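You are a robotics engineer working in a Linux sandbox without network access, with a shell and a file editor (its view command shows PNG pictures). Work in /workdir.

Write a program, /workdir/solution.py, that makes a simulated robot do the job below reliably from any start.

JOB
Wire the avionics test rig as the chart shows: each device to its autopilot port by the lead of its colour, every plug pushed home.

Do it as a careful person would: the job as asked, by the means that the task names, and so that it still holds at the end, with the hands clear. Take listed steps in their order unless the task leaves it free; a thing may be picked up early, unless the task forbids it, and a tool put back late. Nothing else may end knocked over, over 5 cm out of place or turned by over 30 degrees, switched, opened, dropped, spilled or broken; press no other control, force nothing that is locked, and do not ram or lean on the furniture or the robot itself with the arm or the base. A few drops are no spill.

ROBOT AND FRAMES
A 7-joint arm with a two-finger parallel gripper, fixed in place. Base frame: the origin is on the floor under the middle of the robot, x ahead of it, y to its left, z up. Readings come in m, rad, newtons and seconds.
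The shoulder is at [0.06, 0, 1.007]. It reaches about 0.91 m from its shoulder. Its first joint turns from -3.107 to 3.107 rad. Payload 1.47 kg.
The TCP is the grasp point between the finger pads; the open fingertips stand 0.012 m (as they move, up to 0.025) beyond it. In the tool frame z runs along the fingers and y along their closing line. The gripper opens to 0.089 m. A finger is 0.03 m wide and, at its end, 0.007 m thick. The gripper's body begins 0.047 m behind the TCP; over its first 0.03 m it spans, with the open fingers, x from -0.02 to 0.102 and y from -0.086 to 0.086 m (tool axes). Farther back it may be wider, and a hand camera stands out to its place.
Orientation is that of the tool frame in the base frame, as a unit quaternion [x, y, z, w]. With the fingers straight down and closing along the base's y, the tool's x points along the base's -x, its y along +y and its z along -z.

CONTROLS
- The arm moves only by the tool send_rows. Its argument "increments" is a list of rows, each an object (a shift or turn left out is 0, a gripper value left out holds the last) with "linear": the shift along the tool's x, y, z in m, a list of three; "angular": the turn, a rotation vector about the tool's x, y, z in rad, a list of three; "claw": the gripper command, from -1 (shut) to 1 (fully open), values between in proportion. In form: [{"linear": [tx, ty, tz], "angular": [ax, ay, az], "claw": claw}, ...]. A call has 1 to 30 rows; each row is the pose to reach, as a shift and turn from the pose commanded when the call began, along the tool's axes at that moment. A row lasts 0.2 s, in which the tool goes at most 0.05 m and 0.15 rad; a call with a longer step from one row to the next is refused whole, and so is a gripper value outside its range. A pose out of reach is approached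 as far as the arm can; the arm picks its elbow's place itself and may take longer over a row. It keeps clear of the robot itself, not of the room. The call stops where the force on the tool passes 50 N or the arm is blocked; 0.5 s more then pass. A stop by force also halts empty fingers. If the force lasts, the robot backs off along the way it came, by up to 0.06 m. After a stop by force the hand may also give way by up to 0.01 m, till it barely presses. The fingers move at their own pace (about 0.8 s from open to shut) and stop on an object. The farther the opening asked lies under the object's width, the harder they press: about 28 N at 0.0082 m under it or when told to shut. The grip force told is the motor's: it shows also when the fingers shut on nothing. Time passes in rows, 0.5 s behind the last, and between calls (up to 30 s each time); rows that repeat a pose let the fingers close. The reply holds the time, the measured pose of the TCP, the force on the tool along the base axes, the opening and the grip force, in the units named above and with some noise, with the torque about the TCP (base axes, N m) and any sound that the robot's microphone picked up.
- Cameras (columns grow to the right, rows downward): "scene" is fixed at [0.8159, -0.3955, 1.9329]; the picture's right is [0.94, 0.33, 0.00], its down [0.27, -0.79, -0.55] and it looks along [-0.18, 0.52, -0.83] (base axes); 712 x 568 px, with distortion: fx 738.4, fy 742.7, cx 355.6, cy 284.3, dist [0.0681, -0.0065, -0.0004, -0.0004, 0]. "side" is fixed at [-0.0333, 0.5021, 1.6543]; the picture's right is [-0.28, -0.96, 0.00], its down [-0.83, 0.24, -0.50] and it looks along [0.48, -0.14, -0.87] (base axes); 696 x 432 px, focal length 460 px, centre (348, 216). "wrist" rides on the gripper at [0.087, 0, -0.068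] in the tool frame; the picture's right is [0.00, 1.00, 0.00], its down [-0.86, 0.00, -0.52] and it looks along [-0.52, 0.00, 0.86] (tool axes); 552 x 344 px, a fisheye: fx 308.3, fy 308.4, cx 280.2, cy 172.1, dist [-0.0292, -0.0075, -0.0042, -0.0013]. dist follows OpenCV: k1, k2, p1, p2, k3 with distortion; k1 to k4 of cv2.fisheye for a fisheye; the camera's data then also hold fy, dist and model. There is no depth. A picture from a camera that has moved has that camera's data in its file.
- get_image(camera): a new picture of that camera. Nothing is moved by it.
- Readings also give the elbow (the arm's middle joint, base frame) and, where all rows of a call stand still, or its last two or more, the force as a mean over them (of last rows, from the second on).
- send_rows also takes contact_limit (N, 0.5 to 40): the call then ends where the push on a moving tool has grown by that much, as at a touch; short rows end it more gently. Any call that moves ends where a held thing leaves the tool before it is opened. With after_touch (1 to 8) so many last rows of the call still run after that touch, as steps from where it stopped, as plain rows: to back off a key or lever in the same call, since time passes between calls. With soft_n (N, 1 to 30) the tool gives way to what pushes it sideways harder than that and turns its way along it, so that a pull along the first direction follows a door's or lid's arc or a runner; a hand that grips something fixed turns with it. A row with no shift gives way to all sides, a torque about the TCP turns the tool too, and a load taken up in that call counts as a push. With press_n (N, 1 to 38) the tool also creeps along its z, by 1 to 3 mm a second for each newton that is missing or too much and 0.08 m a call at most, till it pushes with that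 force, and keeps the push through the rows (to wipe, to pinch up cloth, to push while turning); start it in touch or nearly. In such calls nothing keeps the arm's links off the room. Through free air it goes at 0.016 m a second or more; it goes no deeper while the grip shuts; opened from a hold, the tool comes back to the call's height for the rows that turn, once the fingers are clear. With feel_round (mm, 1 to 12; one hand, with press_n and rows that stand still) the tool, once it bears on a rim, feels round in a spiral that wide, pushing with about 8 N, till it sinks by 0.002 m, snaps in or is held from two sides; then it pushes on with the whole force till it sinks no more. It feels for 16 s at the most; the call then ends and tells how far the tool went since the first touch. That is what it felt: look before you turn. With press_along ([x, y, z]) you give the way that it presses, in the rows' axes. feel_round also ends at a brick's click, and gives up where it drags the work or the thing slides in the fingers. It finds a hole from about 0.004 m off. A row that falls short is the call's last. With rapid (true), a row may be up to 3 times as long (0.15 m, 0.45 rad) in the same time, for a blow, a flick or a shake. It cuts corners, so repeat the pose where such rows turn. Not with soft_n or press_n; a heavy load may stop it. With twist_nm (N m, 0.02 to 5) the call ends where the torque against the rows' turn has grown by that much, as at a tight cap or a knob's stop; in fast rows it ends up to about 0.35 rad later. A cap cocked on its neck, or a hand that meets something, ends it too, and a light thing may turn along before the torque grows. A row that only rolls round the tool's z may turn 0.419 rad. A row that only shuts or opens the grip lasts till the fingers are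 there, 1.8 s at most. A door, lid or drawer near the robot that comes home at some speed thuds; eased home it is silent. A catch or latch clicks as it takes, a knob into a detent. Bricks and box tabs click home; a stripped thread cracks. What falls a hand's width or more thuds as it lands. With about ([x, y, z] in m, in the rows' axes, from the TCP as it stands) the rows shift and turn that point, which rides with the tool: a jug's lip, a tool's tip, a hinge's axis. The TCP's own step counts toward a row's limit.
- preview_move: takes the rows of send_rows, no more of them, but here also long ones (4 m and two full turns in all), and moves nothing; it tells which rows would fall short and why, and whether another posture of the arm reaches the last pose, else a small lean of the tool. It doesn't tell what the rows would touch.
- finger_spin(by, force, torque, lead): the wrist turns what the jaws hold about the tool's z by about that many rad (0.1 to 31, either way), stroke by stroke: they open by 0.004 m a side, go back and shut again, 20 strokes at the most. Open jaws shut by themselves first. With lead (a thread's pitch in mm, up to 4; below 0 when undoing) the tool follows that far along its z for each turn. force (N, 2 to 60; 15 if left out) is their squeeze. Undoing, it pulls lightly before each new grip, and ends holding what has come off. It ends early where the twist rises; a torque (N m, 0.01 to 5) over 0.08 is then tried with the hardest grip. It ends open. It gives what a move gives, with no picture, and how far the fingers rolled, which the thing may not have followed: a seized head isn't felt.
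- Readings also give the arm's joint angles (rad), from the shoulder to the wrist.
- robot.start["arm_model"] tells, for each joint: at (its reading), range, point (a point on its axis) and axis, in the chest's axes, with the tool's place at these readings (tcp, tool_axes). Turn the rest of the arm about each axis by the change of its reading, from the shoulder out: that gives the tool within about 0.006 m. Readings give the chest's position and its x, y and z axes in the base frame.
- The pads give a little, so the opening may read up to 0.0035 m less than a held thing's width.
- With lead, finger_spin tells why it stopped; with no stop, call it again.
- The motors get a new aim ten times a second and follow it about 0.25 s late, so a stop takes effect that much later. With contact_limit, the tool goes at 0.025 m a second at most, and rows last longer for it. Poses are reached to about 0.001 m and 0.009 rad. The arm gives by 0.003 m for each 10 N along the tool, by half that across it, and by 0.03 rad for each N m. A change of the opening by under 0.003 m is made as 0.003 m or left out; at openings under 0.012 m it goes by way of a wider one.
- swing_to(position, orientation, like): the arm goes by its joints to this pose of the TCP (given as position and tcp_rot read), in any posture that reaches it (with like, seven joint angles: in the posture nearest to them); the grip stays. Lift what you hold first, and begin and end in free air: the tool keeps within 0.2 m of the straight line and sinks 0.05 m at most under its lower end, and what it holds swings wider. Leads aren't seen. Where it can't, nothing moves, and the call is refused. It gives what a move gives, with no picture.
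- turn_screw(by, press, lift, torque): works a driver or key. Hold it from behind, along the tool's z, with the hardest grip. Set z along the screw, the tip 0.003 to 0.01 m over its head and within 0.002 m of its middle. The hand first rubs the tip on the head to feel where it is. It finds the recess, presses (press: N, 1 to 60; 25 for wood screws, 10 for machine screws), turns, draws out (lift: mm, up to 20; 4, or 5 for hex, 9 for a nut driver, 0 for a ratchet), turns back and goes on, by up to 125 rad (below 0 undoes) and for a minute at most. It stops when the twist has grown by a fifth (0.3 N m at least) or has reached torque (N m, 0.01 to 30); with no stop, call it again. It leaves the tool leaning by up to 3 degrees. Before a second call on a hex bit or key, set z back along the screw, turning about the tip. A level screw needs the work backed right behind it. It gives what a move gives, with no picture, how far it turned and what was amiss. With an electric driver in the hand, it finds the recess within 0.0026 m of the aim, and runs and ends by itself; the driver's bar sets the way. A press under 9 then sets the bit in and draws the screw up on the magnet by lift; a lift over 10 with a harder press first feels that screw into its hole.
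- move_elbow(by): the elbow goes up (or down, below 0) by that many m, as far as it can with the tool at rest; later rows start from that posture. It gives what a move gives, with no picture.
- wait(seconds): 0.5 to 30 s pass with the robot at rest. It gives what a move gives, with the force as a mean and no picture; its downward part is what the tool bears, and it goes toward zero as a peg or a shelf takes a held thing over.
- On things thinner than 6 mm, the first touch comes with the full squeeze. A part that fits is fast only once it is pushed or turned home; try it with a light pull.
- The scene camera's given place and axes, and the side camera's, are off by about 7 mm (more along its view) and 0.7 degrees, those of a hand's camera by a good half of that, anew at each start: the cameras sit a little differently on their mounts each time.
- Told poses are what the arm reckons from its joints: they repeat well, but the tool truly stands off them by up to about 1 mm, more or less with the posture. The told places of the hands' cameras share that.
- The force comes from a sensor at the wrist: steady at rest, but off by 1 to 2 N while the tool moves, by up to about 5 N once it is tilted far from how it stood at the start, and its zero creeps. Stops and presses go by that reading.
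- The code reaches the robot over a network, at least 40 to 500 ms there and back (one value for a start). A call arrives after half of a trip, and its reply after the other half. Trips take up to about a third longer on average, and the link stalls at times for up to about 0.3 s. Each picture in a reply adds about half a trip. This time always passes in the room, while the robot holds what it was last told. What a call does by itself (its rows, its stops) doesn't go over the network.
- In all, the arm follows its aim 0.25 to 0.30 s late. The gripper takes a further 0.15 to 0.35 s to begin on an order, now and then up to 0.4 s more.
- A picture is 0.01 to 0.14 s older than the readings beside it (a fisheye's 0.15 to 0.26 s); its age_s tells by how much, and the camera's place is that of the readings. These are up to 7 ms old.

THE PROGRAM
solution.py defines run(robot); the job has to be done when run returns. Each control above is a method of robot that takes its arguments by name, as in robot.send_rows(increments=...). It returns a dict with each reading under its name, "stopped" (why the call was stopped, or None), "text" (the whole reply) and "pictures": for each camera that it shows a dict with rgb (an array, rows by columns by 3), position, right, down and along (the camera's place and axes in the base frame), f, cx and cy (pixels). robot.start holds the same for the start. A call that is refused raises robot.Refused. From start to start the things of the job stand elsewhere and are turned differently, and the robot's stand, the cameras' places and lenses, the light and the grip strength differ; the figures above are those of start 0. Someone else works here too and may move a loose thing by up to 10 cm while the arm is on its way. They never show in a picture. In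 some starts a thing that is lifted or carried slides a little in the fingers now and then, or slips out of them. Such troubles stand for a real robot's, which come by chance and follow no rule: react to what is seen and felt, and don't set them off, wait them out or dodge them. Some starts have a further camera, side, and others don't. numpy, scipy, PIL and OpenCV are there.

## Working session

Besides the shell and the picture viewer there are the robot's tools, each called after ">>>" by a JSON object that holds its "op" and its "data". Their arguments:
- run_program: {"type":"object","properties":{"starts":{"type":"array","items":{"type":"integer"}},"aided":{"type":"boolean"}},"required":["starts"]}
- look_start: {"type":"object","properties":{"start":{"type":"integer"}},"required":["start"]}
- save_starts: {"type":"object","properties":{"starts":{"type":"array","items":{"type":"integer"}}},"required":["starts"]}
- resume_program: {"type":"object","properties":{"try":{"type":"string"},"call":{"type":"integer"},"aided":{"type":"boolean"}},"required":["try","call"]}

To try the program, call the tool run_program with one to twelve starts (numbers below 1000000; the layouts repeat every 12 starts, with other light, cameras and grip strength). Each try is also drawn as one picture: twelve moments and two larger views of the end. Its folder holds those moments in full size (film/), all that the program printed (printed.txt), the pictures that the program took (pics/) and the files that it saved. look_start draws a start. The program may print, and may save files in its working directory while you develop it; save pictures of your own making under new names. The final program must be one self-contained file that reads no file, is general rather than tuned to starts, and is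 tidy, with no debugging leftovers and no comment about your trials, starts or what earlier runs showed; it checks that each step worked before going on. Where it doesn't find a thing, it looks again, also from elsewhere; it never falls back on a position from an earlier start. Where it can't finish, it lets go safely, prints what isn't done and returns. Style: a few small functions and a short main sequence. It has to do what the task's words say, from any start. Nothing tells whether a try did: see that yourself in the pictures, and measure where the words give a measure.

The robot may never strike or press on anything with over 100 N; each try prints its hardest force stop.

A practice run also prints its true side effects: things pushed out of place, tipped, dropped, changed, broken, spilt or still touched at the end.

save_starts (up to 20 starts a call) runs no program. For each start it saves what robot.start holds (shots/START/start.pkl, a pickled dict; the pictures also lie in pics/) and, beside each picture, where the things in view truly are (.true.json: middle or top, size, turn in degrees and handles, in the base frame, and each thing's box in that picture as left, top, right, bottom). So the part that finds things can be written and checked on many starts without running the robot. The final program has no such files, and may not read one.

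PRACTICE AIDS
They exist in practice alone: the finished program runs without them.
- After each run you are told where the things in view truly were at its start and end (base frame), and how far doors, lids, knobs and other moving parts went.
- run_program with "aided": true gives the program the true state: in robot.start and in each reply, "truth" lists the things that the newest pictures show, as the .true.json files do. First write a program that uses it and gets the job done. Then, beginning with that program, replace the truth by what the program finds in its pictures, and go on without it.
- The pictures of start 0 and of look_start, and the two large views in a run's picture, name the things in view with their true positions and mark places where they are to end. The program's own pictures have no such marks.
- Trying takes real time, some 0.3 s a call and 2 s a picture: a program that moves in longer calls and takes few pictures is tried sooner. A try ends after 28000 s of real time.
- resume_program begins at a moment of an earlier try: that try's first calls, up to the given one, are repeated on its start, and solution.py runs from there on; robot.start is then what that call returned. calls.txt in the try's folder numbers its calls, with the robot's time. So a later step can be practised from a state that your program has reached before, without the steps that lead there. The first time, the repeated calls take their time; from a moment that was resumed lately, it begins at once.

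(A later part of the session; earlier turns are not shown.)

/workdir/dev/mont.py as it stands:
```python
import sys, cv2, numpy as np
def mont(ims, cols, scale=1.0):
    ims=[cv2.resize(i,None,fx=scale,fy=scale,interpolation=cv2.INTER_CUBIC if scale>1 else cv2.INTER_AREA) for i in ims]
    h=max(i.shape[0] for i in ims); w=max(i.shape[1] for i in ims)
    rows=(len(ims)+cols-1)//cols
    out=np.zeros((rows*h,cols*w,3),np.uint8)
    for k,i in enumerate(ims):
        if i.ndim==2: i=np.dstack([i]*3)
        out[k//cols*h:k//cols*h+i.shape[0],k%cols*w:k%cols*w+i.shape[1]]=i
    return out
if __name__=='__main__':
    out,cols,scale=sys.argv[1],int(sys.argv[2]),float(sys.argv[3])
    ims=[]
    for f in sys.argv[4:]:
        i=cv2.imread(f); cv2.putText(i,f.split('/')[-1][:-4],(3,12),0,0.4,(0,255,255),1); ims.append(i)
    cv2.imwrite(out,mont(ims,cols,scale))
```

>>> {"op": "run_program", "data": {"starts": [1,5,2,14,9,21,3,4,6,7,8,10], "aided": true}}

```text
start 1: the program ran to its end; ended at 433 s after 225 calls; force stops 0; side effects: none; picture: runs/025_start1/film.png
truly, at the start (base frame, m): orange lead middle [0.748, 0.13, 0.732]; orange plug middle [0.61, 0.245, 0.736], turned 50.0 degrees; orange plug middle [0.886, 0.016, 0.736], turned -130.0 degrees; yellow lead middle [0.669, 0.095, 0.732]; yellow plug middle [0.549, 0.228, 0.736], turned 42.0 degrees; yellow plug middle [0.79, -0.037, 0.736], turned -138.0 degrees; purple lead middle [0.616, 0.04, 0.732]; purple plug middle [0.48, 0.158, 0.736], turned 49.0 degrees; purple plug middle [0.751, -0.077, 0.736], turned -131.0 degrees; white lead middle [0.334, 0.381, 0.732]; white plug middle [0.208, 0.508, 0.736], turned 45.0 degrees; white plug middle [0.461, 0.254, 0.736],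 turned -135.0 degrees; blue lead middle [0.295, 0.363, 0.732]; blue plug middle [0.166, 0.487, 0.736], turned 46.0 degrees; blue plug middle [0.424, 0.238, 0.736], turned -134.0 degrees; green lead middle [0.453, 0.432, 0.732]
truly, at the end (base frame, m): orange lead middle [0.748, 0.131, 0.732]; orange plug middle [0.611, 0.246, 0.736], turned 50.0 degrees; orange plug middle [0.886, 0.016, 0.736], turned -130.0 degrees; yellow lead middle [0.695, 0.069, 0.732]; yellow plug middle [0.622, 0.219, 0.742], turned 35.0 degrees; yellow plug middle [0.808, -0.058, 0.736], turned -122.0 degrees; purple lead middle [0.616, 0.04, 0.732]; purple plug middle [0.48, 0.158, 0.736], turned 49.0 degrees; purple plug middle [0.751, -0.077, 0.736], turned -131.0 degrees; white lead middle [0.642, 0.165, 0.741]; white plug middle [0.7, 0.072, 0.738], turned -56.0 degrees; white plug middle [0.613, 0.302, 0.76], turned -48.0 degrees; blue lead middle [0.295, 0.363, 0.732]; blue plug middle [0.166, 0.487, 0.736], turned 46.0 degrees; blue plug middle [0.424, 0.238, 0.736], turned -134.0 degrees; green lead middle [0.598, 0.234, 0.746]
taut True [-0.11899565 -0.33902612  0.10489932  1.57117401  0.10933601]
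kinked white Way(by_ends=False, off=0)
it found no way there; nothing moved
it found no way there; nothing moved
it found no way there; nothing moved
it found no way there; nothing moved
 ends 0.026
 taut True [-0.11080672  0.09457746  0.04969932 -2.05776348  0.96182038]
real 1860

start 5: the program ran to its end; ended at 578 s after 259 calls; force stops 0; side effects: none; picture: runs/025_start5/film.png
truly, at the start (base frame, m): orange lead middle [0.419, -0.172, 0.732]; orange plug middle [0.419, 0.008, 0.736], turned 0.0 degrees; orange plug middle [0.42, -0.351, 0.736], turned -180.0 degrees; yellow lead middle [0.482, -0.165, 0.732]; yellow plug middle [0.489, 0.014, 0.736], turned -2.0 degrees; yellow plug middle [0.475, -0.344, 0.736], turned 178.0 degrees; purple lead middle [0.357, -0.157, 0.732]; purple plug middle [0.36, 0.022, 0.736], turned -1.0 degrees; purple plug middle [0.354, -0.336, 0.736], turned 179.0 degrees; white lead middle [0.418, 0.287, 0.732]; white plug middle [0.419, 0.466, 0.736], turned 0.0 degrees; white plug middle [0.417, 0.107, 0.736], turned 180.0 degrees; blue lead middle [0.346, 0.287, 0.732]; blue plug middle [0.345, 0.466, 0.736], turned 0.0 degrees; blue plug middle [0.347, 0.108, 0.736], turned -180.0 degrees; green lead middle [0.519, 0.268, 0.732]
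truly, at the end (base frame, m): orange lead middle [0.423, -0.171, 0.732]; orange plug middle [0.433, 0.007, 0.736], turned -2.0 degrees; orange plug middle [0.42, -0.351, 0.736], turned -180.0 degrees; yellow lead middle [0.482, -0.165, 0.732]; yellow plug middle [0.489, 0.014, 0.736], turned -2.0 degrees; yellow plug middle [0.475, -0.344, 0.736], turned 178.0 degrees; purple lead middle [0.357, -0.157, 0.732]; purple plug middle [0.36, 0.022, 0.736], turned -1.0 degrees; purple plug middle [0.354, -0.336, 0.736], turned 179.0 degrees; white lead middle [0.476, 0.112, 0.751]; white plug middle [0.547, 0.23, 0.76], turned -89.0 degrees; white plug middle [0.547, 0.03, 0.76], turned -93.0 degrees; blue lead middle [0.346, 0.287, 0.732]; blue plug middle [0.345, 0.466, 0.736], turned 0.0 degrees; blue plug middle [0.347, 0.108, 0.736], turned -180.0 degrees; green lead middle [0.468, -0.064, 0.745]
taut True [-0.11976222 -0.33881334  0.10530715  1.57397882  0.10754495]
kinked white Way(by_ends=False, off=0)
 ends 0.0256
the plug has slipped out of the fingers
the green lead is caught
real 2635

start 2: the program ran to its end; ended at 1180 s after 621 calls; force stops 0; side effects: none; picture: runs/025_start2/film.png
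truly, at the start (base frame, m): orange lead middle [0.556, -0.276, 0.732]; orange plug middle [0.552, -0.096, 0.736], turned 1.0 degrees; orange plug middle [0.559, -0.455, 0.736], turned -179.0 degrees; yellow lead middle [0.673, -0.239, 0.732]; yellow plug middle [0.671, -0.059, 0.736], turned 1.0 degrees; yellow plug middle [0.675, -0.418, 0.736], turned -179.0 degrees; purple lead middle [0.51, -0.283, 0.732]; purple plug middle [0.509, -0.104, 0.736], turned 0.0 degrees; purple plug middle [0.511, -0.462, 0.736], turned -180.0 degrees; white lead middle [0.641, 0.12, 0.733]; white plug middle [0.675, 0.296, 0.736], turned -11.0 degrees; white plug middle [0.607, -0.056, 0.736], turned 169.0 degrees; blue lead middle [0.548, 0.179, 0.733]; blue plug middle [0.544, 0.357, 0.736], turned 0.0 degrees; blue plug middle [0.549, 0.001, 0.736], turned 178.0 degrees; green lead middle [0.645, 0.19, 0.733]
truly, at the end (base frame, m): orange lead middle [0.618, 0.181, 0.744]; orange plug middle [0.697, 0.295, 0.76], turned -89.0 degrees; orange plug middle [0.697, 0.074, 0.76], turned -90.0 degrees; yellow lead middle [0.626, 0.119, 0.744]; yellow plug middle [0.697, 0.24, 0.76], turned -89.0 degrees; yellow plug middle [0.697, 0.001, 0.76], turned -90.0 degrees; purple lead middle [0.618, 0.116, 0.744]; purple plug middle [0.697, 0.186, 0.76], turned -90.0 degrees; purple plug middle [0.697, 0.037, 0.76], turned -90.0 degrees; white lead middle [0.639, 0.041, 0.744]; white plug middle [0.697, 0.131, 0.76], turned 90.0 degrees; white plug middle [0.697, -0.071, 0.76], turned 90.0 degrees; blue lead middle [0.63, -0.154, 0.754]; blue plug middle [0.697, -0.035, 0.76], turned -88.0 degrees; blue plug middle [0.697, -0.2, 0.76], turned -90.0 degrees; green lead middle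 [0.632, -0.161, 0.742]
the yellow plug does not lie right in the fingers
the red plug is not where it was
the red plug is not where it was
the red plug is not where it was
the red plug is not where it was
the red plug is not where it was
the red plug is not where it was
the red plug is not where it was
the red plug is not where it was
the red plug is not where it was
the red plug is not where it was
the red plug is not where it was
the red plug is not where it was
the red plug is not where it was
the red plug is not where it was
the red plug is not where it was
the red plug is not where it was
the red plug is not where it was
le "solution.py", line 844, in advance
    make_move(hand, move, overview, setbacks[move.plug.colour])
    ~~~~~~~~~^^^^^^^^^^^^^^^^^^^^^^^^^^^^^^^^^^^^^^^^^^^^^^^^^^
  File "solution.py", line 826, in make_move
    let_go(hand)
    ~~~~~~^^^^^^
  File "solution.py", line 960, in g
    try: r = f(*a, **k)
             ~^^^^^^^^^
  File "solution.py", line 661, in let_go
    hand.go(above, (min(x, -0.06), y, max(z, 0.15), yaw, tilt), step=0.025)
    ~~~~~~~^^^^^^^^^^^^^^^^^^^^^^^^^^^^^^^^^^^^^^^^^^^^^^^^^^^^^^^^^^^^^^^^
  File "solution.py", line 419, in go
    stopped = self.read(self.robot.send_rows(increments=rows, **limits), part[-1])
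                        ~~~~~~~~~~~~~~~~~~~~^^^^^^^^^^^^^^^^^^^^^^^^^^^
  File "solution.py", line 935, in call
    if s.n > _MAXCALLS: raise RuntimeError('call budget')
                        ^^^^^^^^^^^^^^^^^^^^^^^^^^^^^^^^^
RuntimeError: call budget

real 5150

start 14: the program ran to its end; ended at 719 s after 329 calls; force stops 0; side effects: none; picture: runs/025_start14/film.png
truly, at the start (base frame, m): orange lead middle [0.556, -0.276, 0.732]; orange plug middle [0.552, -0.096, 0.736], turned 1.0 degrees; orange plug middle [0.559, -0.455, 0.736], turned -179.0 degrees; yellow lead middle [0.673, -0.239, 0.732]; yellow plug middle [0.671, -0.059, 0.736], turned 1.0 degrees; yellow plug middle [0.675, -0.418, 0.736], turned -179.0 degrees; purple lead middle [0.51, -0.283, 0.732]; purple plug middle [0.509, -0.104, 0.736], turned 0.0 degrees; purple plug middle [0.511, -0.462, 0.736], turned -180.0 degrees; white lead middle [0.641, 0.12, 0.733]; white plug middle [0.675, 0.296, 0.736], turned -11.0 degrees; white plug middle [0.607, -0.056, 0.736], turned 169.0 degrees; blue lead middle [0.548, 0.179, 0.733]; blue plug middle [0.544, 0.357, 0.736], turned 0.0 degrees; blue plug middle [0.549, 0.001, 0.736], turned 178.0 degrees; green lead middle [0.645, 0.19, 0.733]
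truly, at the end (base frame, m): orange lead middle [0.618, 0.183, 0.744]; orange plug middle [0.697, 0.295, 0.76], turned -89.0 degrees; orange plug middle [0.697, 0.074, 0.76], turned -90.0 degrees; yellow lead middle [0.623, 0.118, 0.743]; yellow plug middle [0.697, 0.24, 0.76], turned -90.0 degrees; yellow plug middle [0.697, 0.002, 0.76], turned -91.0 degrees; purple lead middle [0.605, 0.112, 0.744]; purple plug middle [0.697, 0.185, 0.76], turned -90.0 degrees; purple plug middle [0.697, 0.037, 0.76], turned -89.0 degrees; white lead middle [0.641, 0.044, 0.744]; white plug middle [0.697, 0.131, 0.76], turned 90.0 degrees; white plug middle [0.697, -0.071, 0.76], turned 90.0 degrees; blue lead middle [0.637, -0.115, 0.753]; blue plug middle [0.697, -0.035, 0.76], turned -90.0 degrees; blue plug middle [0.697, -0.2, 0.76], turned -90.0 degrees; green lead middle [0.63, -0.16, 0.742]
True
real 4017

start 9: the program ran to its end; ended at 1228 s after 621 calls; force stops 0; side effects: rig orange lead b is still touched; rig white lead is still touched; picture: runs/025_start9/film.png
truly, at the start (base frame, m): orange lead middle [0.553, -0.273, 0.732]; orange plug middle [0.55, -0.093, 0.736], turned 1.0 degrees; orange plug middle [0.556, -0.452, 0.736], turned -179.0 degrees; yellow lead middle [0.631, -0.244, 0.732]; yellow plug middle [0.666, -0.068, 0.736], turned -11.0 degrees; yellow plug middle [0.597, -0.42, 0.736], turned 169.0 degrees; purple lead middle [0.515, -0.249, 0.732]; purple plug middle [0.51, -0.069, 0.736], turned 2.0 degrees; purple plug middle [0.521, -0.428, 0.736], turned -178.0 degrees; white lead middle [0.561, 0.187, 0.732]; white plug middle [0.558, 0.366, 0.736], turned 1.0 degrees; white plug middle [0.564,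 0.008, 0.736], turned -179.0 degrees; blue lead middle [0.559, 0.116, 0.737]; blue plug middle [0.539, 0.295, 0.736], turned 8.0 degrees; blue plug middle [0.59, -0.059, 0.736], turned -172.0 degrees; green lead middle [0.672, 0.211, 0.732]
truly, at the end (base frame, m): orange lead middle [0.613, 0.16, 0.74]; orange plug middle [0.697, 0.295, 0.76], turned -90.0 degrees; orange plug middle [0.592, -0.016, 0.738], turned 176.0 degrees; yellow lead middle [0.623, 0.118, 0.742]; yellow plug middle [0.697, 0.24, 0.76], turned -89.0 degrees; yellow plug middle [0.697, 0.001, 0.76], turned -91.0 degrees; purple lead middle [0.605, 0.116, 0.744]; purple plug middle [0.697, 0.185, 0.76], turned -91.0 degrees; purple plug middle [0.697, 0.037, 0.76], turned -90.0 degrees; white lead middle [0.613, 0.031, 0.743]; white plug middle [0.696, 0.13, 0.76], turned -89.0 degrees; white plug middle [0.697, -0.07, 0.76], turned -94.0 degrees; blue lead middle [0.638, -0.068, 0.748]; blue plug middle [0.697, -0.034, 0.76], turned -94.0 degrees; blue plug middle [0.696, -0.199, 0.76], turned -95.0 degrees; green lead middle [0.611, -0.177, 0.742]
something is in the way at the orange plug
the orange lead is caught
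the plug has slipped out of the fingers
the orange lead is caught
the orange lead is caught
the orange lead is caught
the orange lead is caught
the orange lead is caught
the orange lead is caught
the orange lead is caught
^^^^^^^^^^^^^^^
  File "solution.py", line 852, in repeat
    if step(hand, *args):
       ~~~~^^^^^^^^^^^^^
  File "solution.py", line 844, in advance
    make_move(hand, move, overview, setbacks[move.plug.colour])
    ~~~~~~~~~^^^^^^^^^^^^^^^^^^^^^^^^^^^^^^^^^^^^^^^^^^^^^^^^^^
  File "solution.py", line 826, in make_move
    let_go(hand)
    ~~~~~~^^^^^^
  File "solution.py", line 960, in g
    try: r = f(*a, **k)
             ~^^^^^^^^^
  File "solution.py", line 658, in let_go
    hand.jaws(np.clip(opening, 0.02, FULL_OPENING))
    ~~~~~~~~~^^^^^^^^^^^^^^^^^^^^^^^^^^^^^^^^^^^^^^
  File "solution.py", line 433, in jaws
    reply = self.robot.send_rows(increments=[{"claw": 2 * opening / FULL_OPENING - 1}])
  File "solution.py", line 935, in call
    if s.n > _MAXCALLS: raise RuntimeError('call budget')
                        ^^^^^^^^^^^^^^^^^^^^^^^^^^^^^^^^^
RuntimeError: call budget

real 6863

start 21: the program ran to its end; ended at 929 s after 411 calls; force stops 0; side effects: none; picture: runs/025_start21/film.png
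truly, at the start (base frame, m): orange lead middle [0.553, -0.273, 0.732]; orange plug middle [0.55, -0.093, 0.736], turned 1.0 degrees; orange plug middle [0.556, -0.452, 0.736], turned -179.0 degrees; yellow lead middle [0.631, -0.244, 0.732]; yellow plug middle [0.666, -0.068, 0.736], turned -11.0 degrees; yellow plug middle [0.597, -0.42, 0.736], turned 169.0 degrees; purple lead middle [0.515, -0.249, 0.732]; purple plug middle [0.51, -0.069, 0.736], turned 2.0 degrees; purple plug middle [0.521, -0.428, 0.736], turned -178.0 degrees; white lead middle [0.561, 0.187, 0.732]; white plug middle [0.558, 0.366, 0.736], turned 1.0 degrees; white plug middle [0.564, 0.008, 0.736], turned -179.0 degrees; blue lead middle [0.559, 0.116, 0.737]; blue plug middle [0.539, 0.295, 0.736], turned 8.0 degrees; blue plug middle [0.59, -0.059, 0.736], turned -172.0 degrees; green lead middle [0.672, 0.211, 0.732]
truly, at the end (base frame, m): orange lead middle [0.674, 0.147, 0.754]; orange plug middle [0.697, 0.295, 0.76], turned -88.0 degrees; orange plug middle [0.697, 0.073, 0.76], turned -90.0 degrees; yellow lead middle [0.623, 0.118, 0.743]; yellow plug middle [0.697, 0.24, 0.76], turned -90.0 degrees; yellow plug middle [0.697, 0.001, 0.76], turned -90.0 degrees; purple lead middle [0.606, 0.116, 0.744]; purple plug middle [0.697, 0.185, 0.76], turned -90.0 degrees; purple plug middle [0.697, 0.037, 0.76], turned -90.0 degrees; white lead middle [0.614, 0.032, 0.743]; white plug middle [0.697, 0.13, 0.76], turned -90.0 degrees; white plug middle [0.697, -0.071, 0.76], turned -90.0 degrees; blue lead middle [0.67, -0.058, 0.759]; blue plug middle [0.697, -0.035, 0.76], turned -91.0 degrees; blue plug middle [0.696, -0.199, 0.76], turned -94.0 degrees; green lead middle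 [0.612, -0.175, 0.742]
the orange lead is caught
the orange lead is caught
True
real 4729

start 3: the program ran to its end; ended at 847 s after 351 calls; force stops 0; side effects: none; picture: runs/025_start3/film.png
truly, at the start (base frame, m): orange lead middle [0.413, -0.257, 0.732]; orange plug middle [0.414, -0.078, 0.736], turned 0.0 degrees; orange plug middle [0.412, -0.436, 0.736], turned 180.0 degrees; yellow lead middle [0.507, -0.279, 0.732]; yellow plug middle [0.481, -0.102, 0.736], turned 8.0 degrees; yellow plug middle [0.532, -0.457, 0.736], turned -172.0 degrees; purple lead middle [0.362, -0.265, 0.732]; purple plug middle [0.357, -0.085, 0.736], turned 2.0 degrees; purple plug middle [0.367, -0.444, 0.736], turned -178.0 degrees; white lead middle [0.414, 0.195, 0.732]; white plug middle [0.422, 0.374, 0.736], turned -3.0 degrees; white plug middle [0.406, 0.016, 0.736], turned 177.0 degrees; blue lead middle [0.352, 0.163, 0.732]; blue plug middle [0.358, 0.342, 0.736], turned -2.0 degrees; blue plug middle [0.346, -0.017, 0.736], turned 178.0 degrees; green lead middle [0.532, 0.086, 0.732]
truly, at the end (base frame, m): orange lead middle [0.468, 0.184, 0.743]; orange plug middle [0.547, 0.295, 0.76], turned -89.0 degrees; orange plug middle [0.547, 0.073, 0.76], turned -90.0 degrees; yellow lead middle [0.473, 0.119, 0.743]; yellow plug middle [0.547, 0.24, 0.76], turned -90.0 degrees; yellow plug middle [0.547, 0.001, 0.76], turned -91.0 degrees; purple lead middle [0.455, 0.116, 0.745]; purple plug middle [0.547, 0.186, 0.76], turned -90.0 degrees; purple plug middle [0.547, 0.037, 0.76], turned -90.0 degrees; white lead middle [0.464, 0.033, 0.744]; white plug middle [0.547, 0.13, 0.76], turned -90.0 degrees; white plug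 middle [0.547, -0.071, 0.76], turned -90.0 degrees; blue lead middle [0.457, -0.114, 0.745]; blue plug middle [0.547, -0.035, 0.76], turned -90.0 degrees; blue plug middle [0.547, -0.2, 0.76], turned -90.0 degrees; green lead middle [0.459, -0.185, 0.742]
True
real 3827

start 4: the program ran to its end; ended at 876 s after 398 calls; force stops 0; side effects: none; picture: runs/025_start4/film.png
truly, at the start (base frame, m): orange lead middle [0.504, -0.21, 0.732]; orange plug middle [0.506, -0.031, 0.736], turned -1.0 degrees; orange plug middle [0.502, -0.389, 0.736], turned 179.0 degrees; yellow lead middle [0.638, -0.21, 0.732]; yellow plug middle [0.649, -0.031, 0.736], turned -3.0 degrees; yellow plug middle [0.628, -0.389, 0.736], turned 177.0 degrees; purple lead middle [0.456, -0.221, 0.732]; purple plug middle [0.454, -0.041, 0.736], turned 1.0 degrees; purple plug middle [0.458, -0.4, 0.736], turned -179.0 degrees; white lead middle [0.518, 0.242, 0.732]; white plug middle [0.516, 0.421, 0.736], turned 0.0 degrees; white plug middle [0.519, 0.063, 0.736], turned -180.0 degrees; blue lead middle [0.458, 0.197, 0.732]; blue plug middle [0.446, 0.376, 0.736], turned 4.0 degrees; blue plug middle [0.471, 0.018, 0.736], turned -176.0 degrees; green lead middle [0.64, 0.232, 0.732]
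truly, at the end (base frame, m): orange lead middle [0.568, 0.233, 0.744]; orange plug middle [0.647, 0.345, 0.76], turned -90.0 degrees; orange plug middle [0.647, 0.124, 0.76], turned -91.0 degrees; yellow lead middle [0.574, 0.168, 0.743]; yellow plug middle [0.647, 0.29, 0.76], turned -89.0 degrees; yellow plug middle [0.647, 0.051, 0.76], turned -90.0 degrees; purple lead middle [0.556, 0.167, 0.744]; purple plug middle [0.647, 0.235, 0.76], turned -90.0 degrees; purple plug middle [0.647, 0.087, 0.76], turned -90.0 degrees; white lead middle [0.564, 0.083, 0.743]; white plug middle [0.647, 0.18, 0.76], turned -90.0 degrees; white plug middle [0.647, -0.021, 0.76], turned -90.0 degrees; blue lead middle [0.557, -0.062, 0.745]; blue plug middle [0.647, 0.015, 0.76], turned -90.0 degrees; blue plug middle [0.647, -0.15, 0.76], turned -90.0 degrees; green lead middle [0.559, -0.135, 0.742]
True
real 3866

start 6: the program ran to its end; ended at 777 s after 352 calls; force stops 0; side effects: none; picture: runs/025_start6/film.png
truly, at the start (base frame, m): orange lead middle [0.177, -0.541, 0.732]; orange plug middle [0.302, -0.412, 0.736], turned -44.0 degrees; orange plug middle [0.053, -0.669, 0.736], turned 136.0 degrees; yellow lead middle [0.238, -0.643, 0.732]; yellow plug middle [0.371, -0.523, 0.736], turned -48.0 degrees; yellow plug middle [0.104, -0.763, 0.736], turned 132.0 degrees; purple lead middle [0.139, -0.52, 0.732]; purple plug middle [0.261, -0.388, 0.736], turned -43.0 degrees; purple plug middle [0.018, -0.651, 0.736], turned 137.0 degrees; white lead middle [0.478, -0.237, 0.732]; white plug middle [0.603, -0.108, 0.736], turned -44.0 degrees; white plug middle [0.353, -0.365, 0.736], turned 136.0 degrees; blue lead middle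 [0.47, -0.182, 0.732]; blue plug middle [0.593, -0.052, 0.736], turned -43.0 degrees; blue plug middle [0.347, -0.313, 0.736], turned 137.0 degrees; green lead middle [0.606, -0.305, 0.732]
truly, at the end (base frame, m): orange lead middle [0.53, -0.272, 0.745]; orange plug middle [0.666, -0.249, 0.76], turned -134.0 degrees; orange plug middle [0.509, -0.406, 0.76], turned -136.0 degrees; yellow lead middle [0.488, -0.323, 0.743]; yellow plug middle [0.627, -0.288, 0.76], turned -135.0 degrees; yellow plug middle [0.458, -0.457, 0.76], turned -135.0 degrees; purple lead middle [0.475, -0.311, 0.744]; purple plug middle [0.589, -0.327, 0.76], turned -135.0 degrees; purple plug middle [0.484, -0.432, 0.76], turned -135.0 degrees; white lead middle [0.421, -0.376, 0.743]; white plug middle [0.549, -0.365, 0.76], turned -134.0 degrees; white plug middle [0.407, -0.508, 0.76], turned -135.0 degrees; blue lead middle [0.316, -0.472, 0.745]; blue plug middle [0.433, -0.483, 0.76], turned -135.0 degrees; blue plug middle [0.316, -0.599, 0.76], turned -135.0 degrees; green lead middle [0.271, -0.522, 0.743]
True
real 3683

start 7: the program ran to its end; ended at 813 s after 346 calls; force stops 0; side effects: none; picture: runs/025_start7/film.png
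truly, at the start (base frame, m): orange lead middle [0.599, 0.128, 0.732]; orange plug middle [0.471, 0.253, 0.736], turned 45.0 degrees; orange plug middle [0.726, 0.002, 0.736], turned -135.0 degrees; yellow lead middle [0.683, 0.231, 0.732]; yellow plug middle [0.544, 0.355, 0.736], turned 52.0 degrees; yellow plug middle [0.828, 0.136, 0.736], turned -128.0 degrees; purple lead middle [0.555, 0.109, 0.732]; purple plug middle [0.425, 0.233, 0.736], turned 46.0 degrees; purple plug middle [0.684, -0.015, 0.736], turned -134.0 degrees; white lead middle [0.277, 0.452, 0.732]; white plug middle [0.151, 0.58, 0.736], turned 45.0 degrees; white plug middle [0.403, 0.325, 0.736], turned -135.0 degrees; blue lead middle [0.223, 0.431, 0.732]; blue plug middle [0.107, 0.567, 0.736], turned 41.0 degrees; blue plug middle [0.341, 0.295, 0.736], turned -139.0 degrees; green lead middle [0.403, 0.458, 0.732]
truly, at the end (base frame, m): orange lead middle [0.308, 0.495, 0.745]; orange plug middle [0.284, 0.631, 0.76], turned -45.0 degrees; orange plug middle [0.441, 0.474, 0.76], turned -46.0 degrees; yellow lead middle [0.371, 0.45, 0.744]; yellow plug middle [0.323, 0.592, 0.76], turned -45.0 degrees; yellow plug middle [0.492, 0.423, 0.76], turned -45.0 degrees; purple lead middle [0.346, 0.439, 0.745]; purple plug middle [0.362, 0.553, 0.76], turned -45.0 degrees; purple plug middle [0.467, 0.448, 0.761], turned -45.0 degrees; white lead middle [0.412, 0.386, 0.743]; white plug middle [0.401, 0.514, 0.76], turned -45.0 degrees; white plug middle [0.543, 0.372, 0.76], turned -45.0 degrees; blue lead middle [0.509, 0.279, 0.745]; blue plug middle [0.518, 0.397, 0.76], turned -45.0 degrees; blue plug middle [0.634, 0.28, 0.76], turned -45.0 degrees; green lead middle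 [0.562, 0.223, 0.743]
True
real 3655

start 8: the program ran to its end; ended at 824 s after 373 calls; force stops 0; side effects: none; picture: runs/025_start8/film.png
truly, at the start (base frame, m): orange lead middle [0.56, -0.268, 0.732]; orange plug middle [0.568, -0.089, 0.736], turned -3.0 degrees; orange plug middle [0.552, -0.447, 0.736], turned 177.0 degrees; yellow lead middle [0.7, -0.284, 0.732]; yellow plug middle [0.688, -0.102, 0.736], turned 8.0 degrees; yellow plug middle [0.738, -0.457, 0.736], turned -172.0 degrees; purple lead middle [0.506, -0.288, 0.732]; purple plug middle [0.497, -0.109, 0.736], turned 3.0 degrees; purple plug middle [0.516, -0.467, 0.736], turned -177.0 degrees; white lead middle [0.563, 0.177, 0.732]; white plug middle [0.562, 0.356, 0.736], turned 0.0 degrees; white plug middle [0.565, -0.002, 0.736], turned -180.0 degrees; blue lead middle [0.498, 0.193, 0.732]; blue plug middle [0.498, 0.372, 0.736], turned 0.0 degrees; blue plug middle [0.498, 0.014, 0.736], turned 180.0 degrees; green lead middle [0.687, 0.203, 0.732]
truly, at the end (base frame, m): orange lead middle [0.618, 0.182, 0.743]; orange plug middle [0.697, 0.295, 0.76], turned -89.0 degrees; orange plug middle [0.697, 0.074, 0.76], turned -90.0 degrees; yellow lead middle [0.625, 0.11, 0.743]; yellow plug middle [0.697, 0.24, 0.76], turned -89.0 degrees; yellow plug middle [0.697, 0.001, 0.76], turned -91.0 degrees; purple lead middle [0.606, 0.117, 0.745]; purple plug middle [0.697, 0.186, 0.76], turned -90.0 degrees; purple plug middle [0.697, 0.037, 0.76], turned -90.0 degrees; white lead middle [0.614, 0.032, 0.744]; white plug middle [0.697, 0.13, 0.76], turned -90.0 degrees; white plug middle [0.697, -0.071, 0.76], turned -90.0 degrees; blue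 lead middle [0.607, -0.111, 0.745]; blue plug middle [0.697, -0.035, 0.76], turned -90.0 degrees; blue plug middle [0.696, -0.2, 0.76], turned -90.0 degrees; green lead middle [0.611, -0.181, 0.744]
True
real 3790

start 10: the program ran to its end; ended at 1504 s after 621 calls; force stops 0; side effects: none; picture: runs/025_start10/film.png
truly, at the start (base frame, m): orange lead middle [0.219, -0.5, 0.732]; orange plug middle [0.377, -0.414, 0.736], turned -61.0 degrees; orange plug middle [0.062, -0.585, 0.736], turned 119.0 degrees; yellow lead middle [0.216, -0.504, 0.733]; yellow plug middle [0.323, -0.376, 0.736], turned -58.0 degrees; yellow plug middle [0.114, -0.636, 0.736], turned 123.0 degrees; purple lead middle [0.166, -0.418, 0.732]; purple plug middle [0.298, -0.297, 0.736], turned -48.0 degrees; purple plug middle [0.034, -0.539, 0.736], turned 132.0 degrees; white lead middle [0.514, -0.149, 0.732]; white plug middle [0.64, -0.022, 0.736], turned -45.0 degrees; white plug middle [0.387, -0.275, 0.736], turned 135.0 degrees; blue lead middle [0.48, -0.124, 0.732]; blue plug middle [0.6, 0.009, 0.736], turned -42.0 degrees; blue plug middle [0.36, -0.257, 0.736], turned 138.0 degrees; green lead middle [0.571, -0.219, 0.732]
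truly, at the end (base frame, m): orange lead middle [0.528, -0.209, 0.741]; orange plug middle [0.666, -0.178, 0.76], turned -135.0 degrees; orange plug middle [0.509, -0.335, 0.76], turned -135.0 degrees; yellow lead middle [0.485, -0.273, 0.743]; yellow plug middle [0.627, -0.217, 0.76], turned -133.0 degrees; yellow plug middle [0.457, -0.386, 0.759], turned -134.0 degrees; purple lead middle [0.477, -0.237, 0.743]; purple plug middle [0.588, -0.256, 0.76], turned -134.0 degrees; purple plug middle [0.484, -0.36, 0.76], turned -138.0 degrees; white lead middle [0.426, -0.304, 0.741]; white plug middle [0.55, -0.295, 0.76], turned -135.0 degrees; white plug middle [0.407, -0.437, 0.76], turned -135.0 degrees; blue lead middle [0.251, -0.41, 0.739]; blue plug middle [0.321, -0.411, 0.746], turned -143.0 degrees; blue plug middle [0.316, -0.529, 0.76], turned -135.0 degrees; green lead middle [0.264, -0.457, 0.748]
something is in the way at the red plug
the red plug does not lie right in the fingers
the orange plug is hemmed in
the orange plug is hemmed in
the orange plug is hemmed in
the blue plug sits askew in the fingers
the blue plug does not go into 4
^^^^^^^^^^^^^^^
  File "solution.py", line 852, in repeat
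    if step(hand, *args):
       ~~~~^^^^^^^^^^^^^
  File "solution.py", line 844, in advance
    make_move(hand, move, overview, setbacks[move.plug.colour])
    ~~~~~~~~~^^^^^^^^^^^^^^^^^^^^^^^^^^^^^^^^^^^^^^^^^^^^^^^^^^
  File "solution.py", line 826, in make_move
    let_go(hand)
    ~~~~~~^^^^^^
  File "solution.py", line 960, in g
    try: r = f(*a, **k)
             ~^^^^^^^^^
  File "solution.py", line 658, in let_go
    hand.jaws(np.clip(opening, 0.02, FULL_OPENING))
    ~~~~~~~~~^^^^^^^^^^^^^^^^^^^^^^^^^^^^^^^^^^^^^^
  File "solution.py", line 433, in jaws
    reply = self.robot.send_rows(increments=[{"claw": 2 * opening / FULL_OPENING - 1}])
  File "solution.py", line 935, in call
    if s.n > _MAXCALLS: raise RuntimeError('call budget')
                        ^^^^^^^^^^^^^^^^^^^^^^^^^^^^^^^^^
RuntimeError: call budget

real 6802
```

```bash
cd /workdir; python dev/brief.py 025_start1 025_start5 025_start2 025_start14 025_start9 025_start21 025_start10 | sed 's/ h[-0-9.]*,[-0-9.]*,[-0-9.]* p-\?0//g; s/ \[snap x-[0-9]*\]/ OK/g' | cut -c1-220
```

```text
=== 025_start1 [0.5985 0.3355 0.7295 0.7847] [0.0003 0.0013 0.0034 -0.0058 0.0057 -0.0049] floor -0.1 z 729.4 w(-154,40,-90°,1.48) S0 w16.1 pull-155,-36 OK w(-166,254,99°,1.49) S0 w16.1 REFUSED it found no way there; not
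=== 025_start5 [0.5598 0.0646 0.7281 -0.0032] [-0.0013 0.0001 0.0034 0.0042 0.0051 0.0026] floor 0.4 z 728.5 w(-142,44,-90°,1.44) S0 w16.0 pull-145,-36 OK w(-159,254,93°,1.51) S0 w16.0 w(-115,-256,87°,1.37) S0 w17.3 pull
=== 025_start2 [0.7084 -0.0337 0.7296 -0.0004] [0.0013 0.0028 0.0035 -0.0011 0.0085 -0.0119] floor -0.2 z 729.4
35 66s COMPASS g(-63,47,-87°,1.47) S0 w16.0 pull-105,-230 h0.2,0.9,-0.3 p1 OK
54 114s 7 g(-106,91,96°,1.50) S0 w16.0 pull-80,-108 OK
72 154s MOTOR ASIDE95 w(-57,5,105°,1.27) S12 w13.3 STR(-64,32,) down
89 188s ELEVATOR y(-38,-26,93°,1.37) E0 w26.5 down
105 218s ELEVATOR y(-73,-29,96°,1.39) S0 w16.0 pull-65,275 h-2.1,1.2,1.5 p-4 OK
124 264s 3 y(-36,-41,-72°,1.39) E0 !take:right in the fingers w33.7@131
138 288s 3 y(-36,-41,-72°,1.38) S-6 w16.0 pull-80,36 h1.4,1.2,1.2 p-2 OK
156 324s MOTOR w(-55,98,84°,1.51) S0 w16.0 pull-55,345 OK
175 372s 5 w(-57,-17,-135°,1.53) S0 w16.0 pull-80,-36 OK
193 407s RADIO b(-160,36,-93°,1.45) S0 w16.0 pull-185,-165 OK
212 455s 4 b(-168,142,108°,1.50) S0 w16.0 pull-80,0 OK
236 502s POWER ASIDE66 r(-77,105,63°,1.45) S0 w16.0 down
258 540s AILERON o(-159,-64,81°,1.40) S0 w16.0 pull-145,330 h-1.0,1.2,-0.7 p2 OK
283 602s 1 o(-187,22,-108°,1.38) S0 w16.0 pull-80,108 h-0.5,1.1,0.4 p-1 OK
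307 650s RUDDER p(-200,-70,90°,1.49) S0 w16.0 pull-165,280 OK
332 713s 2 p(-176,-68,-90°,1.45) S0 w16.0 pull-80,72 OK
356 761s POWER r(-143,165,93°,1.47) S0 w16.0 pull-80,-305 OK P38
379 820s 6 !inspect:not where it was w88.7@382
394 844s 6 !inspect:not where it was w88.7@397
409 865s 6 !inspect:not where it was w88.7@412
424 886s 6 !inspect:not where it was w88.7@427
439 907s 6 !inspect:not where it was w88.7@442
454 930s 6 !inspect:not where it was w88.7@457
469 952s 6 !inspect:not where it was w88.7@472
484 975s 6 !inspect:not where it was w88.7@487
499 998s 6 !inspect:not where it was w88.7@502
514 1022s 6 !inspect:not where it was w88.7@517
529 1044s 6 !inspect:not where it was w88.7@532
544 1066s 6 !inspect:not where it was w88.7@547
559 1088s 6 !inspect:not where it was w88.7@562
574 1111s 6 !inspect:not where it was w88.7@577
589 1132s 6 !inspect:not where it was w88.7@592
604 1154s 6 !inspect:not where it was w88.7@607
616 1171s 6 !inspect:not where it was w88.7@619 !let_go:call budget w88.7@621
=== 025_start14 [0.7078 -0.0345 0.7290 0.0000] [0.0000 -0.0045 0.0011 0.0007 0.0033 0.0022] floor 0.4 z 729.4
35 63s COMPASS g(-63,47,-87°,1.44) S0 w16.1 pull-105,-230 OK P38
55 112s 7 g(-108,90,99°,1.49) S0 w16.1 pull-80,-108 OK
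73 151s MOTOR ASIDE99 w(-57,2,105°,1.25) S18 w12.7 STR(-66,35,) down
90 183s ELEVATOR y(-38,-26,93°,1.42) E0 w26.0 down
106 211s ELEVATOR y(-73,-29,96°,1.36) S0 w16.1 pull-65,275 h-1.2,0.7,1.4 p-4 OK
125 255s 3 y(-39,-41,-78°,1.39) S-6 w16.1 pull-80,36 OK
143 290s MOTOR w(-58,98,87°,1.51) S0 w16.1 pull-55,345 OK
162 336s 5 w(-43,-19,-123°,1.53) S0 w16.1 pull-80,-36 OK
180 370s AILERON o(-159,-65,78°,1.39) S0 w16.1 pull-55,330 OK
199 421s 1 o(-124,28,-84°,1.41) S0 w16.1 pull-80,108 OK
217 456s RADIO b(-160,36,-90°,1.46) S0 w16.1 pull-185,-165 h-1.2,0.6,0.7 p-1 OK P38
237 506s 4 b(-169,143,108°,1.47) S0 w16.1 pull-80,0 OK
255 543s RUDDER p(-200,-70,87°,1.45) S0 w16.1 pull-135,280 OK
274 596s 2 p(-154,-78,-93°,1.46) S0 w16.1 pull-80,72 h-1.7,0.3,1.5 p-4 OK
292 634s POWER r(-215,-41,-171°,1.45) S0 w16.1 pull-205,-305 h-3.1,0.6,0.7 p-2 OK
311 685s 6 r(-143,8,87°,1.44) S0 w16.1 pull-80,-72 OK
=== 025_start9 [0.7077 -0.0355 0.7285 0.0003] [0.0008 0.0043 -0.0006 0.0007 -0.0015 -0.0006] floor 0.4 z 728.9
47 82s COMPASS g(-65,65,-105°,1.44) S0 w16.0 pull-95,-230 OK
72 140s 7 g(-77,78,99°,1.49) S0 w16.0 pull-80,-108 OK
96 188s ELEVATOR y(-44,-34,78°,1.40) S0 w16.0 pull-45,365 OK
121 249s 3 y(-72,7,-78°,1.40) S0 w16.0 pull-80,36 OK
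145 289s POWER r(-107,58,-93°,1.47) S0 w16.0 pull-55,-365 OK
170 349s 6 r(-79,-2,81°,1.44) S0 w16.0 pull-80,-72 h-0.4,-0.8,1.6 p-8 OK
194 390s RADIO b(-120,-23,-81°,1.44) S0 w16.0 pull-155,-165 OK
212 433s 4 b(-199,93,93°,1.45) S0 w16.0 pull-80,0 OK
230 470s AILERON o(-140,-58,72°,1.39) S0 w16.0 pull-45,330 OK
249 522s 1 o(-114,-2,-105°,1.06) S25 w16.0 down
266 551s 1 o(-123,-5,-102°,1.12) S0 !take:at the orange plug w26.0@272
279 574s 1 o(-126,-4,-114°,1.20) S-6 w16.0 pull-80,108 !carry:orange lead is caught w16.0@287 STR(-109,40,touch) !set_down:out of the fingers w0.0@289
296 604s 1 o(-118,0,-105°,1.15) S12 w16.0 down
313 633s 1 o(-119,-3,-105°,1.36) S0 w16.0 pull-80,108 !carry:orange lead is caught w16.0@321 STR(-105,32,touch) down
331 667s 5 w(-146,44,-87°,1.47) S0 w16.0 pull-145,-36 OK
349 705s MOTOR w(-167,252,96°,1.50) S0 w16.0 pull-80,165 OK
367 740s RUDDER p(-185,-37,90°,1.46) S0 w16.0 pull-185,280 OK
386 793s 2 p(-186,-65,-96°,1.46) S0 w16.0 pull-80,72 OK
404 831s 1 o(-110,8,-90°,1.18) S18 w15.6 down
421 860s 1 o(-121,6,-99°,1.25) S-6 w16.0 pull-80,108 !carry:orange lead is caught w16.0@429 STR(-105,50,touch) down
439 894s 1 o(-121,11,-96°,1.40) S-13 w16.0 down
456 924s 1 o(-123,17,-102°,1.40) S0 w15.6 pull-80,108 !carry:orange lead is caught w16.0@464 STR(-108,43,touch) down
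475 959s 1 o(-126,9,-105°,1.40) S12 w16.0 down
492 988s 1 o(-130,1,-105°,1.41) S-6 w16.0 pull-80,108 !carry:orange lead is caught w16.0@500 STR(-106,52,touch) down
510 1023s 1 o(-121,17,-102°,1.39) S18 w16.0 down
527 1052s 1 o(-127,3,-102°,1.38) S0 w16.0 pull-80,108 !carry:orange lead is caught w16.0@535 STR(-106,46,touch) down
545 1087s 1 o(-120,21,-99°,1.33) S25 w16.0 down
562 1116s 1 o(-125,2,-105°,1.37) S-6 w16.0 pull-80,108 !carry:orange lead is caught w16.0@570 STR(-103,55,touch) down
580 1150s 1 o(-121,18,-102°,1.36) S-13 w16.0 down
597 1181s 1 o(-123,19,-102°,1.37) S0 w16.0 pull-80,108 !carry:orange lead is caught w16.0@605 STR(-106,48,touch) down
615 1215s 1 o(-119,21,-96°,1.29) E0 !take:call budget w35.6@621 !let_go:call budget w35.6@621
=== 025_start21 [0.7105 -0.0361 0.7298 -0.0006] [-0.0067 -0.0015 0.0057 -0.0009 -0.0006 -0.0009] floor -0.1 z 729.7
47 93s COMPASS g(-65,65,-105°,1.48) S0 w15.9 pull-95,-230 OK
72 154s 7 g(-75,79,99°,1.51) S0 w15.9 pull-80,-108 h1.2,-1.1,-1.2 p2 OK
90 198s ELEVATOR y(-44,-35,78°,1.39) S0 w15.9 pull-45,365 OK
115 261s 3 y(-71,8,-75°,1.40) S0 w15.9 pull-80,36 OK
139 307s POWER r(-109,59,-90°,1.45) S0 w15.9 pull-55,-365 OK
164 372s 6 r(-80,-3,81°,1.45) S0 w15.9 pull-80,-72 h1.3,-0.8,1.4 p-7 OK
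188 417s RADIO b(-119,-24,-81°,1.48) S0 w15.9 pull-165,-165 OK
207 463s 4 b(-202,92,93°,1.48) S0 w15.9 pull-80,0 OK
225 502s AILERON o(-144,-59,75°,1.41) S0 w15.9 pull-45,330 h3.1,-0.7,-0.6 p1 OK P38
245 558s 1 o(-107,-4,-105°,1.31) S0 w15.9 pull-80,108 !carry:orange lead is caught w16.5@254 STR(-99,26,touch) down
266 600s 1 o(-102,11,-96°,1.38) S25 w15.9 down
283 632s 1 o(-108,1,-105°,1.41) S-6 w15.9 pull-80,108 !carry:orange lead is caught w15.9@291 STR(-105,-6,touch) down
303 680s 1 o(-107,4,-96°,1.39) E0 w26.1 down
319 714s 1 o(-117,89,-126°,1.43) S0 w15.9 pull-80,108 h-0.4,-1.2,1.0 p8 OK P38
338 753s 5 w(-146,44,-87°,1.48) S0 w15.9 pull-145,-36 OK
356 794s MOTOR w(-166,251,93°,1.45) S0 w15.9 pull-80,165 h2.8,-1.1,0.0 p1 OK
374 832s RUDDER p(-186,-38,90°,1.48) S0 w15.9 pull-185,280 OK
393 888s 2 p(-186,-65,-99°,1.47) S0 w15.9 pull-80,72 OK
=== 025_start10 [0.4398 -0.4198 0.7288 -0.7857] [0.0035 -0.0010 0.0022 0.0091 0.0037 0.0009] floor 0.6 z 729.4
41 90s AILERON ASIDE35 o(-51,-42,75°,1.38) S0 w16.1 down
60 130s POWER r(-19,68,-96°,1.40) E-3 w26.0 down
79 174s POWER r(-91,94,-126°,1.46) S0 w16.1 pull-135,-305 h-2.5,-0.5,-1.2 p2 OK
98 236s 6 r(-107,23,90°,1.37) S25 w16.1 down
115 274s 6 r(-61,42,93°,1.40) S12 w16.1 down
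132 309s 6 r(-59,43,99°,1.45) S18 w16.1 down
149 344s 6 r(-57,43,99°,1.45) S0 !take:at the red plug w25.5@155
162 371s 6 r(-57,43,102°,1.45) E-15 !take:right in the fingers w34.0@169
176 403s AILERON o(-57,-14,72°,1.06) !plan_grasp:plug is hemmed in w88.8@179
185 419s AILERON o(-57,-14,72°,1.06) !plan_grasp:plug is hemmed in w88.8@188
194 435s COMPASS g(-70,13,3°,1.28) S-13 w16.1 down
211 468s COMPASS g(-97,14,3°,1.43) S0 w16.1 pull-105,-230 OK
229 515s 7 g(-118,76,87°,1.46) S0 w16.1 pull-80,-108 OK
247 560s ELEVATOR y(-86,-38,75°,1.37) S0 w16.1 pull-145,275 OK
266 618s 3 y(-153,-22,-87°,1.37) S0 w16.1 pull-80,36 OK
284 661s 6 r(-57,42,99°,1.27) S25 w16.3 down
301 698s 6 r(-84,38,99°,1.26) S18 w16.1 down
318 735s AILERON o(-57,-14,72°,1.38) S0 w16.1 pull-65,330 OK P38
344 804s 1 o(-86,-7,-96°,0.97) !plan_grasp:plug is hemmed in w88.8@347
359 834s 1 o(-86,-7,-96°,0.97) S-13 w16.1 down [pop, thud x-140]
386 890s 1 o(-95,17,-96°,1.40) S0 w16.1 pull-80,108 OK
404 933s 5 w(-142,65,-87°,1.47) E0 w26.0 down
420 968s 5 w(-130,66,-87°,1.50) S0 w16.1 pull-125,-36 OK
438 1012s MOTOR w(-141,271,93°,1.51) S0 w16.1 pull-80,165 OK
456 1055s RUDDER p(-189,-15,87°,1.46) S0 w16.1 pull-185,280 OK
475 1113s 2 p(-201,-44,-90°,1.45) S0 w16.1 pull-80,72 OK
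493 1159s POWER r(-138,152,162°,1.31) S-6 w12.9 STR(-124,147,) down
509 1196s POWER r(-180,174,-156°,1.15) S12 w16.1 down
527 1242s RADIO b(-172,60,-93°,1.43) S0 w16.1 pull-155,-285 OK
546 1305s 4 b(-177,82,93°,1.44) S0 w16.1 pull-80,0 h-0.9,-0.6,6.3 p-15 P38 h-9.6,-0.9,9.8 p12 !insert:askew in the fingers w16.1@562 down
571 1372s 4 b(-89,-66,-3°,1.41) S-6 w16.1 pull-80,0 h-1.3,-1.0,10.0 p-13 P38 h-7.4,-1.2,16.4 p18 P38 h0.1,1.0,13.9 p-9 P38 h-8.5,-2.9,17.3 p29 P38 h-9.8,-2.9,14.7 p28 P38 !insert:not go into 4 w16.1@609 down
618 1498s 4 b(-94,-77,-36°,1.05) S0 !take:call budget w88.3@621 !let_go:call budget w88.3@621
```

```bash
cd /workdir; python dev/brief.py 025_start1 025_start5 | sed 's/ h[-0-9.]*,[-0-9.]*,[-0-9.]* p-\?0//g; s/ \[snap x-[0-9]*\]/ OK/g; s/REFUSED it found no way there; nothing moved/REF/g'; python dev/sv.py tmp/a.png 3 025_start2 1 22; python dev/pv.py tmp/b.png 2 025_start2:380:r 025_start2:385:r
```

```text
=== 025_start1 [0.5985 0.3355 0.7295 0.7847] [0.0003 0.0013 0.0034 -0.0058 0.0057 -0.0049] floor -0.1 z 729.4 w(-154,40,-90°,1.48) S0 w16.1 pull-155,-36 OK w(-166,254,99°,1.49) S0 w16.1 REF !inspect:way there; nothing moved w88.8@71 REF !inspect:way there; nothing moved w88.8@77 REF !inspect:way there; nothing moved w88.8@83 REF !inspect:way there; nothing moved w88.8@89 g(-53,-8,-96°,1.46) S0 w16.1 pull-45,-230 OK g(-57,72,72°,1.48) g(-122,59,-9°,1.35) S0 w12.9 STR(-121,112,touch) down g(-117,96,108°,1.30) S-6 w13.1 STR(-114,107,touch) down g(-113,99,108°,1.29) S0 w12.9 STR(-112,114,touch) down g(-109,105,102°,1.30) S-6 w12.9 STR(-107,110,touch) down
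=== 025_start5 [0.5598 0.0646 0.7281 -0.0032] [-0.0013 0.0001 0.0034 0.0042 0.0051 0.0026] floor 0.4 z 728.5 w(-142,44,-90°,1.44) S0 w16.0 pull-145,-36 OK w(-159,254,93°,1.51) S0 w16.0 w(-115,-256,87°,1.37) S0 w17.3 pull-80,165 h3.3,1.1,3.6 p2 h3.0,0.7,3.1 p13 h2.7,1.0,3.7 p8 OK P38 g(-46,25,-93°,1.42) S0 w16.0 pull-195,-230 OK g(-104,72,54°,1.42) STOP(stopped in row 3: the hel) g(-107,69,72°,1.39) S0 w16.3 pull-80,-108 !carry:green lead is caught w16.3@195 STR(-106,113,touch) down g(-154,93,102°,1.50) E0 w26.0 down g(-153,93,102°,1.49) S-6 w16.0 pull-80,-108 OK
```

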